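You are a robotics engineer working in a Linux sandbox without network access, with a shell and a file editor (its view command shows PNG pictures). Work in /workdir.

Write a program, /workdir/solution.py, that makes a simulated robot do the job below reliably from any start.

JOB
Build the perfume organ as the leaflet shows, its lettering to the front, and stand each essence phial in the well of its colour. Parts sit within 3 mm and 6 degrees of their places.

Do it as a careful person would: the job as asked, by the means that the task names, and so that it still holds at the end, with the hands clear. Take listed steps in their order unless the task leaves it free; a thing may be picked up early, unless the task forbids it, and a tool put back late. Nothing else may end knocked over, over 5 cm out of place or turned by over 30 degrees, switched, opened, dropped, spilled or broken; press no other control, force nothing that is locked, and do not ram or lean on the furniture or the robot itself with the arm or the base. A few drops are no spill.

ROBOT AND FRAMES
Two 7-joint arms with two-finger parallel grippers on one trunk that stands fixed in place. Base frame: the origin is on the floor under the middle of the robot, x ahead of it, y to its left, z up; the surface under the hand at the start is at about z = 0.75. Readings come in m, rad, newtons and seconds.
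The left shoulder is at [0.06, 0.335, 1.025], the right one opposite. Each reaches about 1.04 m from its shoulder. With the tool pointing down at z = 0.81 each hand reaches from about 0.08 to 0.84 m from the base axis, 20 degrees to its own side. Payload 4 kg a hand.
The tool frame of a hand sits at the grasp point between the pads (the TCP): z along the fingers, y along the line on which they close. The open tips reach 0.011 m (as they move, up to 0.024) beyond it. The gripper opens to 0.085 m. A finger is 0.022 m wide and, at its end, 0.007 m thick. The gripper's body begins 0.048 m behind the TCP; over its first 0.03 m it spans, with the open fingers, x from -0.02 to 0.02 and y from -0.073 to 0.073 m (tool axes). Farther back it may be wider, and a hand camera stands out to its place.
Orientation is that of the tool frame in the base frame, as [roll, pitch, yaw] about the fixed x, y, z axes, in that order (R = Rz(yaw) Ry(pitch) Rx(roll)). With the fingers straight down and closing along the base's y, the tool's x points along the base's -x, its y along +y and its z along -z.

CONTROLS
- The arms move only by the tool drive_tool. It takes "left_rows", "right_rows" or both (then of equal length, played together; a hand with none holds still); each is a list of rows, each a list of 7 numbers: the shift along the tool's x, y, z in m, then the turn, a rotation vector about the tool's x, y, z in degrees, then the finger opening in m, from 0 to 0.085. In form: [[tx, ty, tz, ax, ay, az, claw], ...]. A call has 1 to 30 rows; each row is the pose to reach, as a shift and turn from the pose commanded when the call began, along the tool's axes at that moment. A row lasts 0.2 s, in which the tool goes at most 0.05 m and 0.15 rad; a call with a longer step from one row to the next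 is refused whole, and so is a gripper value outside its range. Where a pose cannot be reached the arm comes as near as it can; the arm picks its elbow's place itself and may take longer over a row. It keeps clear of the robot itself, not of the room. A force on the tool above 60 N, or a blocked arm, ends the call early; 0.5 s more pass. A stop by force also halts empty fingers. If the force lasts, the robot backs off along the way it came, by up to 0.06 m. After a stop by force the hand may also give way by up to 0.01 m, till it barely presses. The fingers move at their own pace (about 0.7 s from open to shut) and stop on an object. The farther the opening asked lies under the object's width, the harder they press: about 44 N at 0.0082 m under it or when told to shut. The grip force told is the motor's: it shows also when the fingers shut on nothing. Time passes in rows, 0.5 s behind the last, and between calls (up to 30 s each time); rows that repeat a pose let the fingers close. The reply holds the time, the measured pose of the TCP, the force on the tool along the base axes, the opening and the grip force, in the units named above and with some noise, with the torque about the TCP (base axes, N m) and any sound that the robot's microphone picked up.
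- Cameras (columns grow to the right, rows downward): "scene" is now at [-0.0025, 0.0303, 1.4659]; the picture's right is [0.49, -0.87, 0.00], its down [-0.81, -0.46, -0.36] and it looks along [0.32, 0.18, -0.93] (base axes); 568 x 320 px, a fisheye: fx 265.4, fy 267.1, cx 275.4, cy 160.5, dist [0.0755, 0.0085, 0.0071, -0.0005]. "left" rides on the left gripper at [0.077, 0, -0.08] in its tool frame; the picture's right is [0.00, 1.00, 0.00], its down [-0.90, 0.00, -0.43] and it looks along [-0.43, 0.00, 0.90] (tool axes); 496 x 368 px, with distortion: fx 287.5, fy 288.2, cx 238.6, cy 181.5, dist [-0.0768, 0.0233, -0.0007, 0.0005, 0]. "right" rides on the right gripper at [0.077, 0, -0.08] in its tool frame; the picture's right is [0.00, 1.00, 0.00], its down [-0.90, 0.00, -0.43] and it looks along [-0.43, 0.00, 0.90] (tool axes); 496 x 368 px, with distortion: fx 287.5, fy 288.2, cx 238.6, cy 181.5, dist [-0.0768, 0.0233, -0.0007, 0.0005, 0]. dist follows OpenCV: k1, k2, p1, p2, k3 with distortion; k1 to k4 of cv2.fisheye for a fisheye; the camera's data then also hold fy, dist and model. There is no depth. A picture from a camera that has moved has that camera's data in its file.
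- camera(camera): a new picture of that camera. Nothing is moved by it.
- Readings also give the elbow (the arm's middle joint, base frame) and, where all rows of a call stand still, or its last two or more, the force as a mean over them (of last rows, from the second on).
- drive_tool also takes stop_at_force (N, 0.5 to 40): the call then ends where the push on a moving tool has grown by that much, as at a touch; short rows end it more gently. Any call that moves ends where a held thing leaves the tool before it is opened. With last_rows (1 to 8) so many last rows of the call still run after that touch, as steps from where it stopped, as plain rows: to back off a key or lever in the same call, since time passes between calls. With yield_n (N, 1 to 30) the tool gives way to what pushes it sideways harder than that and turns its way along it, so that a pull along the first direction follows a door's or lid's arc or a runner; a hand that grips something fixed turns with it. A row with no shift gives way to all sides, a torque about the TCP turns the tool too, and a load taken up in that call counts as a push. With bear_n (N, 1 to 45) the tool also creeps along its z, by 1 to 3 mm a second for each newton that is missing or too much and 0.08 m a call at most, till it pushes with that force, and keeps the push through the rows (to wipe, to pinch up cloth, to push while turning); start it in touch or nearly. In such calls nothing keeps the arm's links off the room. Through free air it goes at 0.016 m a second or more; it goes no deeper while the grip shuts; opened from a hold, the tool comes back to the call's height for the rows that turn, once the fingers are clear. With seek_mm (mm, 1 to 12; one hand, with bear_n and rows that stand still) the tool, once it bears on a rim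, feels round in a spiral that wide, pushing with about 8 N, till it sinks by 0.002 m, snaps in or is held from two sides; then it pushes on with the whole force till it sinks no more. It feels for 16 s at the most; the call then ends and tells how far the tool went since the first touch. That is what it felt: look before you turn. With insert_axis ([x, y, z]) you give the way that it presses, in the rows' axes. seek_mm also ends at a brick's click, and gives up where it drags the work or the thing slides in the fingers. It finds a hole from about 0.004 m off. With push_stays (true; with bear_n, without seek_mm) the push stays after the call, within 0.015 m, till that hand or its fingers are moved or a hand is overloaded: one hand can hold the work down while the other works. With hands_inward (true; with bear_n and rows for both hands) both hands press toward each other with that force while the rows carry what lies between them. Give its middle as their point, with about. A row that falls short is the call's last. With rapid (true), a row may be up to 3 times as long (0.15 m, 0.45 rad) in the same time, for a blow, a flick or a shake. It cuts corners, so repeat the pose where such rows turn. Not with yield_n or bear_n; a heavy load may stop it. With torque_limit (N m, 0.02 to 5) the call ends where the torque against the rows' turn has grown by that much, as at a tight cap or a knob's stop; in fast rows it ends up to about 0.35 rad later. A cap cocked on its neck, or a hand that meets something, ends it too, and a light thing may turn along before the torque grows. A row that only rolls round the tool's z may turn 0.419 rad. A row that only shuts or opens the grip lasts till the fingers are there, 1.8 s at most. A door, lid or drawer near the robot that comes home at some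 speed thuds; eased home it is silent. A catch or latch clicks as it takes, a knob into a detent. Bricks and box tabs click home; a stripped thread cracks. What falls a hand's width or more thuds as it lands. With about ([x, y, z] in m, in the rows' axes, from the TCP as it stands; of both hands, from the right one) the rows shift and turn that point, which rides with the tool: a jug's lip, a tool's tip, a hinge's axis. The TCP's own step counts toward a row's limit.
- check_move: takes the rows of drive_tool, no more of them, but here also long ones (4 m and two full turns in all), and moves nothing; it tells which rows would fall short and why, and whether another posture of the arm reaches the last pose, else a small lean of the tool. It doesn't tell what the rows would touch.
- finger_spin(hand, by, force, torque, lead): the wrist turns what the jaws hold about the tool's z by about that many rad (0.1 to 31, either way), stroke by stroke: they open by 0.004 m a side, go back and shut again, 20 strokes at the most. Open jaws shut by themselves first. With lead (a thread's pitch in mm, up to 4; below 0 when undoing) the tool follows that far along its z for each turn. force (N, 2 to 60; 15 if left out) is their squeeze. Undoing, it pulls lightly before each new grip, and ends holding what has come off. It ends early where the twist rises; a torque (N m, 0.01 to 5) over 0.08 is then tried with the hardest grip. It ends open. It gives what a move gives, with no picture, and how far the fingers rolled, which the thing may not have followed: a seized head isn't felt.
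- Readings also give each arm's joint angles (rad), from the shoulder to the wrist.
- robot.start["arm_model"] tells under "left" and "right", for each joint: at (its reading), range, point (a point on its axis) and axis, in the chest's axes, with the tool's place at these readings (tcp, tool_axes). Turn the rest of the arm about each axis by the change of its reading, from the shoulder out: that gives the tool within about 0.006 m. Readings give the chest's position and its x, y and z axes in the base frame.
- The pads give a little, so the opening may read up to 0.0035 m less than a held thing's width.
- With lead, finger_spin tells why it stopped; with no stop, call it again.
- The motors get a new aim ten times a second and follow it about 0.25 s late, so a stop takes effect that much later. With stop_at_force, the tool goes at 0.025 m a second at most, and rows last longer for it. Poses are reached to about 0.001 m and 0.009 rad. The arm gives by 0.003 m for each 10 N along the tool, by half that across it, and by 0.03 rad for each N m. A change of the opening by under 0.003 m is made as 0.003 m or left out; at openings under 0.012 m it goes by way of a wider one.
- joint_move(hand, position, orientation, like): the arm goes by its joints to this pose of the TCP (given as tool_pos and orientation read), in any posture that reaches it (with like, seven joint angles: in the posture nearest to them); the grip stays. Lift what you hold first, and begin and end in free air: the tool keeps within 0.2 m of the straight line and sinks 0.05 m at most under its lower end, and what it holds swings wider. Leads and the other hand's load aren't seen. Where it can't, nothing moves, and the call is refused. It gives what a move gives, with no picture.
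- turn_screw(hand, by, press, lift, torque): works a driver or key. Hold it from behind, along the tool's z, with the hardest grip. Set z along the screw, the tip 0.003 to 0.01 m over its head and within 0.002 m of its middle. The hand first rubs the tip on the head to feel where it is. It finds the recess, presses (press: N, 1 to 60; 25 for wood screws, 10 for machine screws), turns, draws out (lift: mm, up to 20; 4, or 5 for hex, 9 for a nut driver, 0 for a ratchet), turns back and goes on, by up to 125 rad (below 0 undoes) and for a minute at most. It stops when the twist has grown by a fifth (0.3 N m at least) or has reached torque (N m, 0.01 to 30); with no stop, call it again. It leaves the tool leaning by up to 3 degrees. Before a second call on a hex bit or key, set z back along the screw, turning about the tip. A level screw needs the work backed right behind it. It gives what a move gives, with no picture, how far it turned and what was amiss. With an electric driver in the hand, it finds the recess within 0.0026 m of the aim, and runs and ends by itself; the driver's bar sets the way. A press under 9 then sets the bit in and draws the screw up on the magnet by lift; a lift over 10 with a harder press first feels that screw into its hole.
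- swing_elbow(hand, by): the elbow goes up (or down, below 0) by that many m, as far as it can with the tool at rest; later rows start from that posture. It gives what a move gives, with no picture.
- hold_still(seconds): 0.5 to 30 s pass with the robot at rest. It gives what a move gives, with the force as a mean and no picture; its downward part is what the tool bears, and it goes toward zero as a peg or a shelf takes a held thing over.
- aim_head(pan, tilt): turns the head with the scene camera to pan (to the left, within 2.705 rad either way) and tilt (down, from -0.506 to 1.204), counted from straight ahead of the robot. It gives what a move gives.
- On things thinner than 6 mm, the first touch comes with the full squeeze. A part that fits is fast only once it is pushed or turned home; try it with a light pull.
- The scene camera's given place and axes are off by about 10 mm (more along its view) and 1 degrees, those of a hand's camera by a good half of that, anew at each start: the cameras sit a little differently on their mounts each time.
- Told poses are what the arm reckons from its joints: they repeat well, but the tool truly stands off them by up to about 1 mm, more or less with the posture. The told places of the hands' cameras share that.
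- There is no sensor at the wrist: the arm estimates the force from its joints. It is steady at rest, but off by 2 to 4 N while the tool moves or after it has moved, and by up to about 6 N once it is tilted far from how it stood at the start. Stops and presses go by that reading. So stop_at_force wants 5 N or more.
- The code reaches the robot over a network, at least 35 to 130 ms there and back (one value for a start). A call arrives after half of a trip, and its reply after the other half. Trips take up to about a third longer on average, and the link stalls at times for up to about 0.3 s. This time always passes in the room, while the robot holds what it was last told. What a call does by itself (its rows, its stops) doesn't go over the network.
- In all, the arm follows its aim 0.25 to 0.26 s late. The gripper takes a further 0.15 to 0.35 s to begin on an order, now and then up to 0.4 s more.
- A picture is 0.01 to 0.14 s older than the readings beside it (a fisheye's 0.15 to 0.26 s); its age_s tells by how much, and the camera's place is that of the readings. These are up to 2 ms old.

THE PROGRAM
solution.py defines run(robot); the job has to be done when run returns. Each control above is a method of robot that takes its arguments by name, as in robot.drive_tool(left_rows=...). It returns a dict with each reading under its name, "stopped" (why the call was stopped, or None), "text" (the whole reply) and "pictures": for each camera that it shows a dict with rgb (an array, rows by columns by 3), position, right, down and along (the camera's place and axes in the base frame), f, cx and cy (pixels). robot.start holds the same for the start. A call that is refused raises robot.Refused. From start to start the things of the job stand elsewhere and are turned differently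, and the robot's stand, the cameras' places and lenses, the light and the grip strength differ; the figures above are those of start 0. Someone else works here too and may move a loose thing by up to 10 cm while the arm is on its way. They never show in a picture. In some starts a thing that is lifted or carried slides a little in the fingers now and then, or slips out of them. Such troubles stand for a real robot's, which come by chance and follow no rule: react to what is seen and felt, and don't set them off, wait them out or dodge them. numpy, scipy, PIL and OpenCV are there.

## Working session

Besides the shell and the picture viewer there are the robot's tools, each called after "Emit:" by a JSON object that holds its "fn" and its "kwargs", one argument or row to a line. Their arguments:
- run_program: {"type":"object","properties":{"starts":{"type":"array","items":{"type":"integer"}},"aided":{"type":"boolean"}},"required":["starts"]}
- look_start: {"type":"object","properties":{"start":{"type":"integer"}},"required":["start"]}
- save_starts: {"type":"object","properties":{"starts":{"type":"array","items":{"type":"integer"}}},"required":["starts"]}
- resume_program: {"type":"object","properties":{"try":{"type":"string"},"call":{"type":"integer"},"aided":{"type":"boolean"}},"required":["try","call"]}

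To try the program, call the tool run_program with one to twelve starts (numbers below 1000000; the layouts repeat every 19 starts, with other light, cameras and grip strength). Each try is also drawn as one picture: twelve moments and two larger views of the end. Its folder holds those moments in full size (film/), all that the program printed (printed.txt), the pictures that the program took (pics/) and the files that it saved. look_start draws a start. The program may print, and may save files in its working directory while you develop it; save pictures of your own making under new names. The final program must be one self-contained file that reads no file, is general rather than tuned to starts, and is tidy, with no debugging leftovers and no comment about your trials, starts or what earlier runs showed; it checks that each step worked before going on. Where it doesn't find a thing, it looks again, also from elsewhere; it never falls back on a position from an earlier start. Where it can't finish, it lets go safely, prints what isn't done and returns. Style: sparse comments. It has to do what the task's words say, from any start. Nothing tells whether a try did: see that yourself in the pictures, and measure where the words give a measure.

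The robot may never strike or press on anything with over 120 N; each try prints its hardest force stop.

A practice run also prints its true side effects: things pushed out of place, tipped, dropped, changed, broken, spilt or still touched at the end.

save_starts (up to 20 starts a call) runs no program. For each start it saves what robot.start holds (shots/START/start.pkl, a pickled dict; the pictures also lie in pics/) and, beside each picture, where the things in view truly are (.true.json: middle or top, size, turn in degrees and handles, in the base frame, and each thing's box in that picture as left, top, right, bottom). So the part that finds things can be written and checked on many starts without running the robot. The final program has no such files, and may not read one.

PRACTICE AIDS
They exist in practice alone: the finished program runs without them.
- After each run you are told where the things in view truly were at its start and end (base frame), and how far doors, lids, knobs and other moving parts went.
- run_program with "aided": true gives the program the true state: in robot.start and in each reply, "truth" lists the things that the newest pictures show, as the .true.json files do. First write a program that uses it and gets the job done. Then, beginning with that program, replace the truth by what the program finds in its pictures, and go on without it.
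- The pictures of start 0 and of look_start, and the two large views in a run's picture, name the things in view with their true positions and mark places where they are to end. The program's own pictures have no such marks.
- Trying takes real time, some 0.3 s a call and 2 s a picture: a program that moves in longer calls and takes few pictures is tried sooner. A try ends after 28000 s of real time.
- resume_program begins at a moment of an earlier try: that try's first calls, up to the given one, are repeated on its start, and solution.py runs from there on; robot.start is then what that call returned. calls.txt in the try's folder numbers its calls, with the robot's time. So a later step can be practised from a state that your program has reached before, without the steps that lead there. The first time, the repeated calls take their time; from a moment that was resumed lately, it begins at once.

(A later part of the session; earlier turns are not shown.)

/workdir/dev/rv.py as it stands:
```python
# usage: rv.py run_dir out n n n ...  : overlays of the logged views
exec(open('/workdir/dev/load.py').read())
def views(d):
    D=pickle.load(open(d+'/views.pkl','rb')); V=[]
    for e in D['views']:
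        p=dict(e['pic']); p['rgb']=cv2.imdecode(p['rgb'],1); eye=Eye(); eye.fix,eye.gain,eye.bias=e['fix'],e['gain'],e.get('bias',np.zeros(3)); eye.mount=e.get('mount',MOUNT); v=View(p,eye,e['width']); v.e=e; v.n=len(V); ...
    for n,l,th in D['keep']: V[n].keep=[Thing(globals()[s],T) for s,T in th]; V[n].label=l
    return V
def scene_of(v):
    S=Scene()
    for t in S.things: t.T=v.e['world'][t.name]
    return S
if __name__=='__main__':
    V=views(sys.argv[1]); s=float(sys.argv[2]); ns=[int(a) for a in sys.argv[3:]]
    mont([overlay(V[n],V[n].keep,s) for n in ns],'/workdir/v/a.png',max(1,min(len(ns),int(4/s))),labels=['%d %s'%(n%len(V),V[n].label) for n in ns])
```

View /workdir/v/a.png

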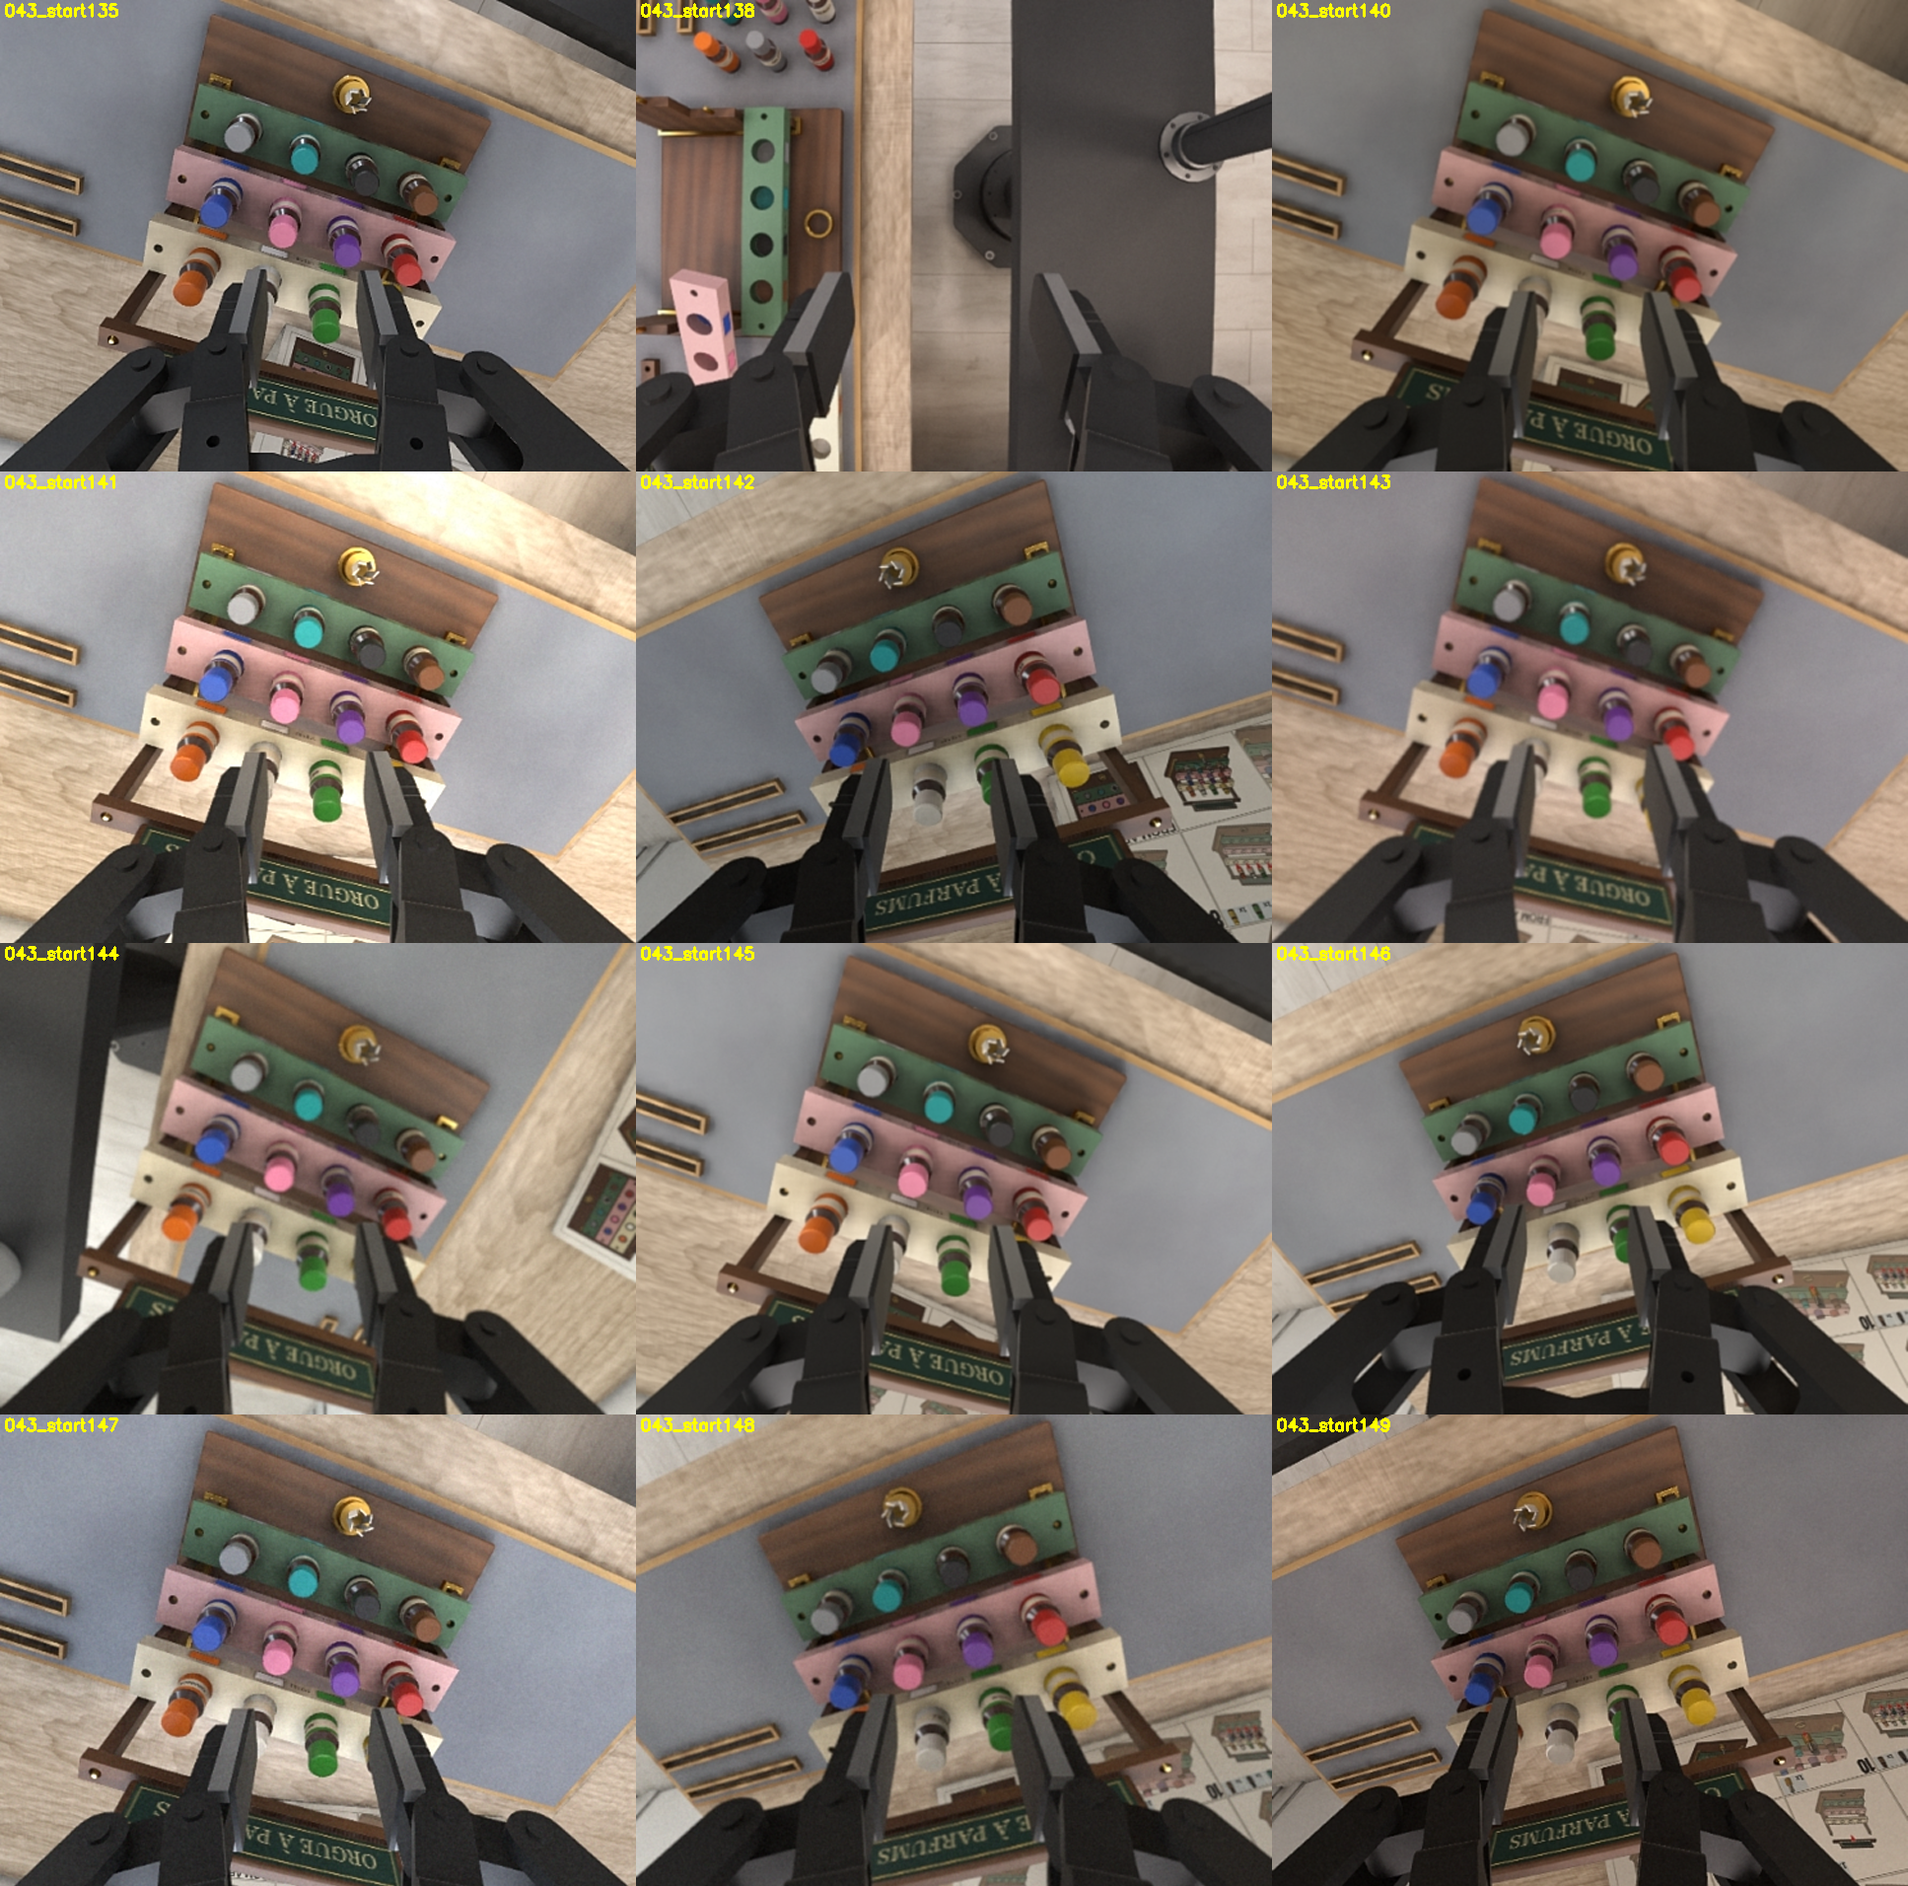

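```bash
cd /workdir && grep -A42 "^left cheek left 6.2" runs/043_start147/log.txt | cut -c1-150; grep -A18 "^strip pot" runs/043_start148/log.txt | cut -c1-150;  grep -B6 -A6 "SLID 94" runs/043_start149/log.txt | cut -c1-150; python3 dev/rv.py runs/043_start147 1 42 43 44 45 46 47 48 49
```

```text
left cheek left 6.2 call 92
  confirm left cheek [37] 0.87 0.92 193 hue 0.8 [-0.3  0.   0.4 -2.1  0.6 -4.4]
    nb right cheek 37 0.85 156
    nb yellow phial 37 0.95 113
    nb green phial 37 0.96 108
    nb purple phial 37 0.89 134
    nb brown phial 37 0.95 86
  confirm left cheek [38] 0.86 0.60 179 hue 0.5 [ 0.  -0.9 -0.7 -0.5  0.1  1.7]
  confirm left cheek [39] 0.79 0.87 156 hue 1.1 [ 0.2  0.3  0.   0.7 -0.5  0.2]
 grip 10.1 [ 1.3 -0.4  0. ]
   refit | 0.22 0.13 49 [ 0.4  1.8  0.1 -1.1 -0.   0. ] | 0.43 0.26 77 [ -0.2  31.  -28.  207.7   0.    0.1]
 hand 40 0.22 0.13 49 [-1.6 -0.4  0.9 -0.   1.1 -0. ]
 seat 1.00 73 [ 1.4  1.3  0.2  0.2 -0.1 -2.4]
   refit | 0.25 0.00 49 [ 0.1  0.6 -0.3 -0.4 -0.   0. ] | 0.44 0.16 61 [ -0.5  19.4 -25.7 145.4   0.1   0.1]
 hand 41 0.25 0.00 49 [-0.4 -0.1  0.6  0.   0.4 -0. ]
 seat 1.00 79 [ 0.  -0.1  0.1  0.4 -0.  -2. ]
   refit | 0.27 0.12 47 [ 0.1 -0.2 -0.2 -6.9 -0.   0. ] | 0.48 0.17 61 [ -0.3  10.1 -23.3  68.4  -0.    0.1]
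 hand 42 0.27 0.12 47 [-0.2 -0.1  0.5  0.   6.9 -0. ]
 high 20.6 [ 0.   3.1 20.3  2.9  6.   1.6]
 BLOCKED [ 0.2  3.2 20.7  9.2  6.3  2.2] [ 0.9 -1.5  1.4] stopped in row 10 
 SEEK [ 1.   5.2 18.4  5.4 -0.  -3.5] [-0.6 -1.9  5.2] None
   refit | 0.27 0.09 46 [ 0.1  0.6  0.3  4.4 -0.   0. ] | 0.52 0.18 61 [ -0.6  13.7 -23.  101.5   0.2   0.1]
 hand 43 0.27 0.09 46 [-0.4 -0.1 -0.2  0.  -4.4 -0. ]
 high 19.7 [ 1.   5.9 18.9 10.1 -0.  -4.4]
   refit | 0.27 0.22 51 [-1.1 -0.4  0.3 -0.8  0.1 -0.1] | 0.49 0.15 61 [ -0.7  11.9 -23.1  94.6   0.2   0.1]
 hand 44 0.27 0.22 51 [ 0.2  1.1 -0.4 -0.   0.8  0.1]
 seat 1.00 84 [-0.2 -0.2  0.1  0.1 -0.  -0.9]
   refit | 0.21 0.02 51 [ 0.2  0.7 -0.5 -0.1  0.   0. ] | 0.42 0.28 68 [ -0.8  16.2 -25.7  50.7  -0.1   0.7]
 hand 45 0.21 0.02 51 [-0.4 -0.2  0.8 -0.   0.1 -0. ]
 seat 1.00 81 [-0.3  0.2  0.1  0.2 -0.   2.2]
   refit | 0.22 0.00 51 [-0.  -0.6 -0.  -9.7  0.   0. ] | 0.41 0.27 71 [ -0.8  16.4 -25.2  64.1  -0.    0.4]
 hand 46 0.22 0.00 51 [-0.1  0.   0.3 -0.   9.7  0. ]
 high 22.4 [ 0.6 -0.3 21.5 -9.9  5.6  1.1]
 BLOCKED [ 0.7  0.9 21.6 -1.   4.4 -0.2] [-0.9  0.3  1. ] stopped in row 5 (
 SEEK [ 1.  -1.5 20.4 -5.6  6.4 13.3] [ 1.  -0.1  3.3] None
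   refit | 0.27 0.06 59 [ 0.4  5.1 -0.3 51.2 -0.1  0.1] | 0.69 0.67 61 [  0.4  -8.  -15.5 -29.   -0.2   0.2]
 SLID 47 0.69 0.67 61 [12.9 -0.4 11.   0.1 29.  -0.3]
 high 7.6 [  1.4  -9.5   4.8 -34.9   6.   13.2]
   refit | 0.60 0.63 60 [-0.1 -0.3  0.2 -2.6 -0.   0.1] | 0.75 0.78 59 [ -0.2  -3.1   1.2 -29.3   0.1  -0.1]
 hand 48 0.60 0.63 60 [-0.1  0.1 -0.1 -0.   2.6 -0.1]
 seat 1.00 75 [-0.  -0.2  0.   0.1 -0.   0.5]
   refit | 0.66 0.60 60 [ 0.  -0.2  0.1 -2.4 -0.   0. ] | 0.76 0.85 59 [ -0.   -2.7   1.1 -26.1   0.1  -0.1]
 hand 49 0.66 0.60 60 [-0.1 -0.   0.  -0.   2.4 -0.1]
strip pot right 4.2 call 462
   refit | 0.69 0.44 47 [ 0.8 -0.1 -0.1  0.  -0.1 -0. ] | 0.69 0.45 44 [ 0.9 -0.3  0.7 -6.  -8.7 -0. ]
  confirm strip pot [142] 0.69 0.44 47 hue 0.2 [-0.7 -0.3 -0.1 -0.1  0.  -0. ]
   refit | 0.72 0.45 51 [ 0.2 -0.2 -0.5 -0.  -0.3 -0. ] | 0.75 0.48 49 [ 0.5 -0.3 -1.4 -4.2 -7.2  0. ]
  confirm strip pot [143] 0.72 0.45 51 hue 0.2 [-0.3  0.1 -0.5 -0.1  0.3 -0. ]
  confirm strip pot [144] 0.83 0.61 57 hue 0.2 [-0.1 -0.1 -0.4 -0.6  0.3  0. ]
 grip 24.0 [ 0.7  0.8 -1. ]
 hand 145 0.91 0.87 28 [-0.2  0.   0.3 -0.  -2.5  0. ]
 seat 0.85 185 [-0.   0.3  0.2  0.1  0.2 -2.4]
 hand 146 0.89 0.75 28 [ 0.1  0.  -0.   0.   2.   0. ]
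 seat 0.77 85 [-0.2  0.  -0.2  0.  -0.1 -0. ]
 in [-0.6 -0.2 -0.6 -4.4  1.1 -8.3] [ 0.  -1.4 -0.4] stopped in row 15 
   refit | 0.38 0.26 31 [-2.6 -2.  -0.2  0.1 -0.  -0. ] | 0.89 0.80 38 [  -6.8   -0.8   18.7   -1.5 -137.2   -0.1]
  confirm strip pot [147] 0.82 0.71 38 hue 0.5 [  6.8   0.7  19.1   1.7 137.7  -0.4]
TROUBLE 482 ('the strip pot needs a look from all sides',) None
   refit | 0.73 0.69 1532 [-0.2  0.6 -0.   1.1  1.3 -0.2] | 0.73 0.69 1535 [-0.2  0.6 -0.   1.3  1.5 -0.1]
  confirm base [148, 149, 150, 151, 152, 153] 0.73 0.69 1532 hue 0.0 [ 0.6  0.2 -0.   1.3 -1.1 -0.2]
  confirm red phial [148, 149, 150, 151, 152, 153] 0.90 0.86 258 hue 0.0 [-0.1  0.  -0.2  0.9  0.4  0.1]
  confirm purple phial [148, 149, 150, 151, 152, 153] 0.86 0.83 253 hue 0.0 [ 0.  -0.1 -0.2  0.2 -0.5  0. ]
   refit | 0.62 0.39 130 [-0.  -0.  -1.  -0.  -0.7  0. ] | 0.72 0.56 128 [  1.   -0.   -0.9  -0.9 -24.2  -0.1]
  confirm white phial [92] 0.62 0.39 130 hue 0.0 [-0.   0.  -1.   0.3  0.6  0. ]
   refit | 0.52 0.31 136 [-0.   0.2 -0.   0.3 -0.3  0.7] | 0.57 0.50 132 [  1.1   0.2   0.6   0.  -33.9   0. ]
  confirm white phial [93] 0.52 0.31 136 hue 0.3 [-0.1 -0.2 -0.  -0.   0.4  0.7]
 grip 19.9 [-0.9 -0.2  1.9]
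   refit | 0.47 0.38 92 [-0.3  0.   0.6 -0.1  2.1  0. ] | 0.69 0.67 95 [-1.7 -0.3  0.5 -1.8 36.9 -0. ]
 SLID 94 0.69 0.67 95 [-0.8 -0.2 -0.4  1.8 36.9  0. ]
 seat 0.93 145 [ 0.4  0.1  0.1  0.  -0.  -0.1]
   refit | 0.59 0.59 96 [ 0.   0.  -0.1 -0.4  0.   0. ] | 0.62 0.60 98 [ 0.1 -0.  -0.5 -1.1  3.   0. ]
 hand 95 0.59 0.59 96 [-0.   0.   0.1  0.4  0.  -0. ]
 seat 0.87 119 [-0.  -0.1  0.1 -0.1 -0.   0.1]
 in [ 0.2 -0.3 -0.2 -1.2 -4.4 -3.8] [ 1.3 -0.6  6.2] None
   refit | 0.67 0.50 82 [-0.2 -0.5 -0.2  0.2 -0.3 -0. ] | 0.84 0.74 74 [  1.6  -0.6   0.8  -3.  -46.1  -0. ]
```

View /workdir/v/a.png

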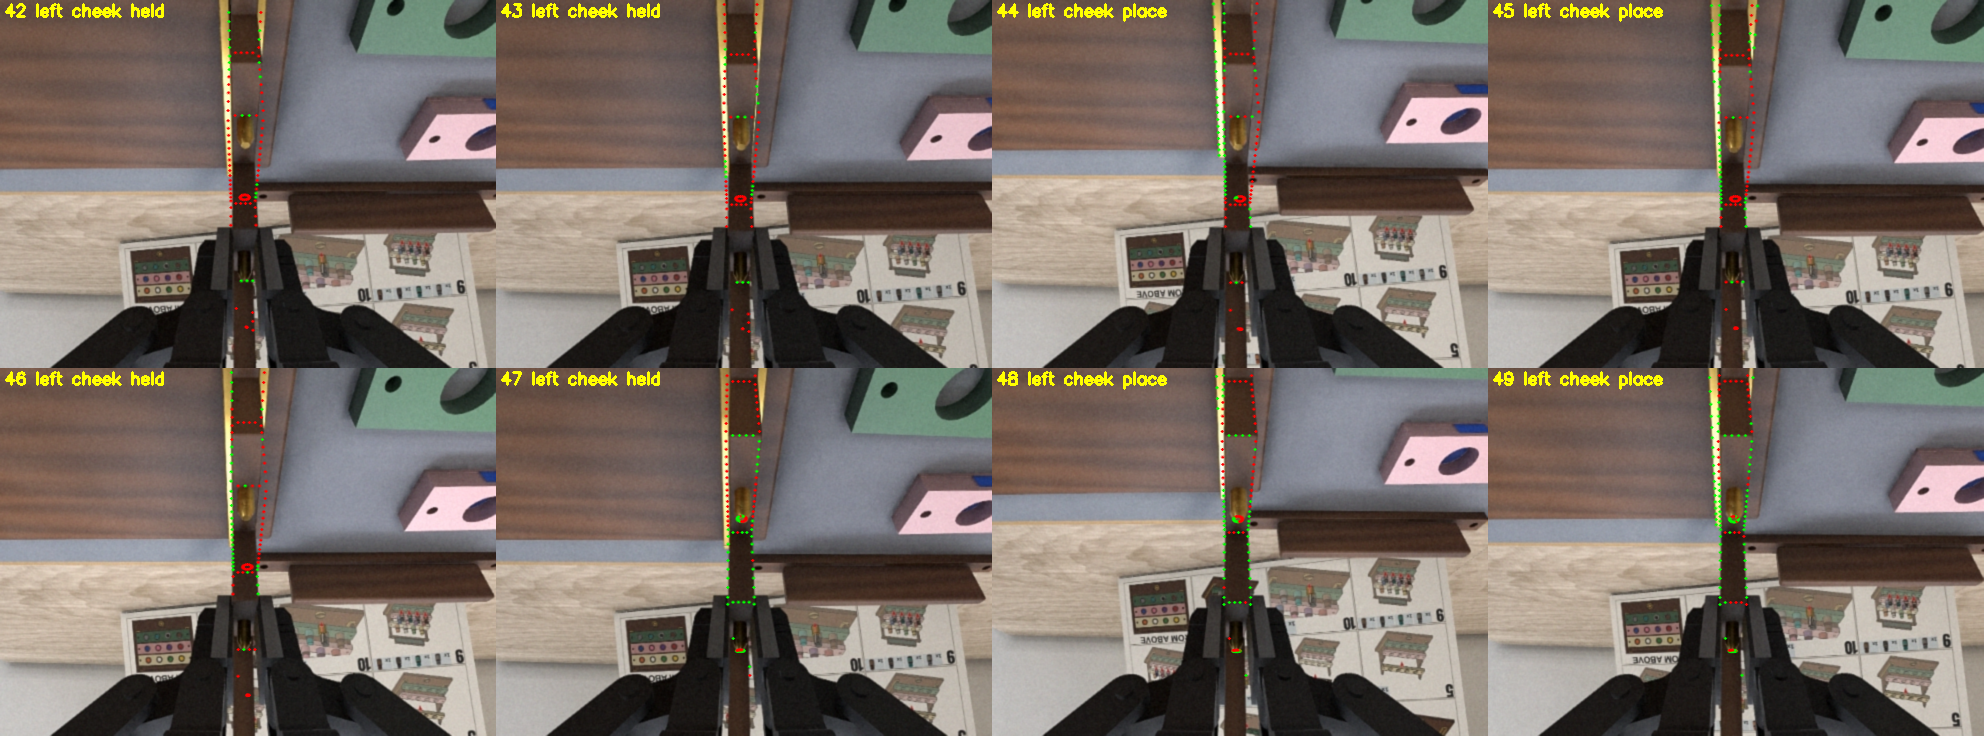

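```bash
cd /workdir && ls dev src runs | head -120 && wc -l src/*.py && cat dev/mk.sh && cat /tmp/st.py && cat dev/drop2.py
```

```text
dev:
ba.py
base0.py
cal_l11.pkl
cal_l6.pkl
cal_l7.pkl
cal_r11.pkl
cal_r6.pkl
cal_r7.pkl
ck.py
collect.py
crop.py
dbg.py
drop.py
drop2.py
ends.py
held_ds.py
hl.py
load.py
meas.py
mk.sh
mont.py
ortho.py
rv.py
src_v15
src_v16
src_v17
src_v18
src_v19
src_v20
src_v21
src_v22
src_v23
stat.py
state.py
sub.py
sum.sh
t1.py
t2.py
t3.py
t4.py
t5.py
t6.py
t7.py
t_b1.py
t_b2.py
t_b3.py
t_b4.py
t_b5.py
t_board.py
t_c10.py
t_c5.py
t_c6.py
t_c7.py
t_c8.py
t_c9.py
t_cal.py
t_cal2.py
t_cal3.py
t_cal4.py
t_chan.py
t_ck.py
t_ck2.py
t_ck3.py
t_crest.py
t_crest2.py
t_crest3.py
t_crest4.py
t_crest5.py
t_drop.py
t_f1.py
t_fing.py
t_h1.py
t_h2.py
t_h3.py
t_h4.py
t_h5.py
t_h6.py
t_h7.py
t_h8.py
t_l1.py
t_p10.py
t_p11.py
t_p12.py
t_p13.py
t_p9.py
t_pin.py
t_pl.py
t_plan.py
t_pot.py
t_pot2.py
t_r1.py
t_r2.py
t_r3.py
t_ring.py
t_route.py
t_s2.py
t_s3.py
t_scan.py
t_search.py
t_seat.py
t_unwrap.py
t_w1.py
t_w2.py
t_x.py
x1.py
x2.py
x_servo.py

runs:
002_start0
003_start1
004_start0
005_start0
007_start19
007_start22
008_start19
008_start22
008_start30
009_start39
   92 src/a_geom.py
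  341 src/b_shapes.py
  225 src/c_vision.py
  140 src/d_search.py
  245 src/e_scene.py
  148 src/f_joints.py
  149 src/g_arm.py
  137 src/h_grips.py
  127 src/i_moves.py
  195 src/j_job.py
  156 src/k_job.py
 1955 total
#!/bin/bash
# usage: mk.sh [extra files]  -> solution.py
cd /workdir; cat src/*.py "$@" > solution.py; python3 -c "import ast;ast.parse(open('solution.py').read())"
SEED=0; REACH=0.2
WHICH=lambda r:[['green tier','pink tier','pink tier','cream tier','cream tier'][r.integers(5)],'crest']
_np=Job.next_part
def _n(self):
    p=_np(self)
    return None if p is not None and p.shape in (PHIAL,POT) else p
Job.next_part=_n

_place=Fitter.place; _rng=[None]; _todo=[]
def _p(self,part,plan):
    arm=plan.arm
    if _rng[0] is None:
        _rng[0]=np.random.default_rng(int(abs(self.robot.start['left_tool_pos'][0])*1e4+self.robot.start['pictures']['left']['rgb'].sum())+SEED)
        _todo.extend(WHICH(_rng[0]))
    if part.name in _todo:
        _todo.remove(part.name)
        spin=pose(R=(inverse(part.home)@plan.place)[:3,:3])
        end=shifted(part.home@spin@inverse(arm.hold),(DEPTH[part.shape]+0.05)*Z)
        self.park(self.other(arm)); way=self.route(arm,end)
        if way:
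            near=[k for k,T in enumerate(way) if norm((T@arm.hold-part.home)[:2,3])<REACH]
            k=_rng[0].choice(near); arm.drive(way[:k+1])
            dbg('NOTE drop',part.name,(inverse(self.scene.base.T)@part.T)[:3,3]*1000,'call',calls())
            arm.fingers(arm.grip.opening); arm.play([arm.goal]*4); arm.fingers(0)
    _place(self,part,plan)
Fitter.place=_p
```

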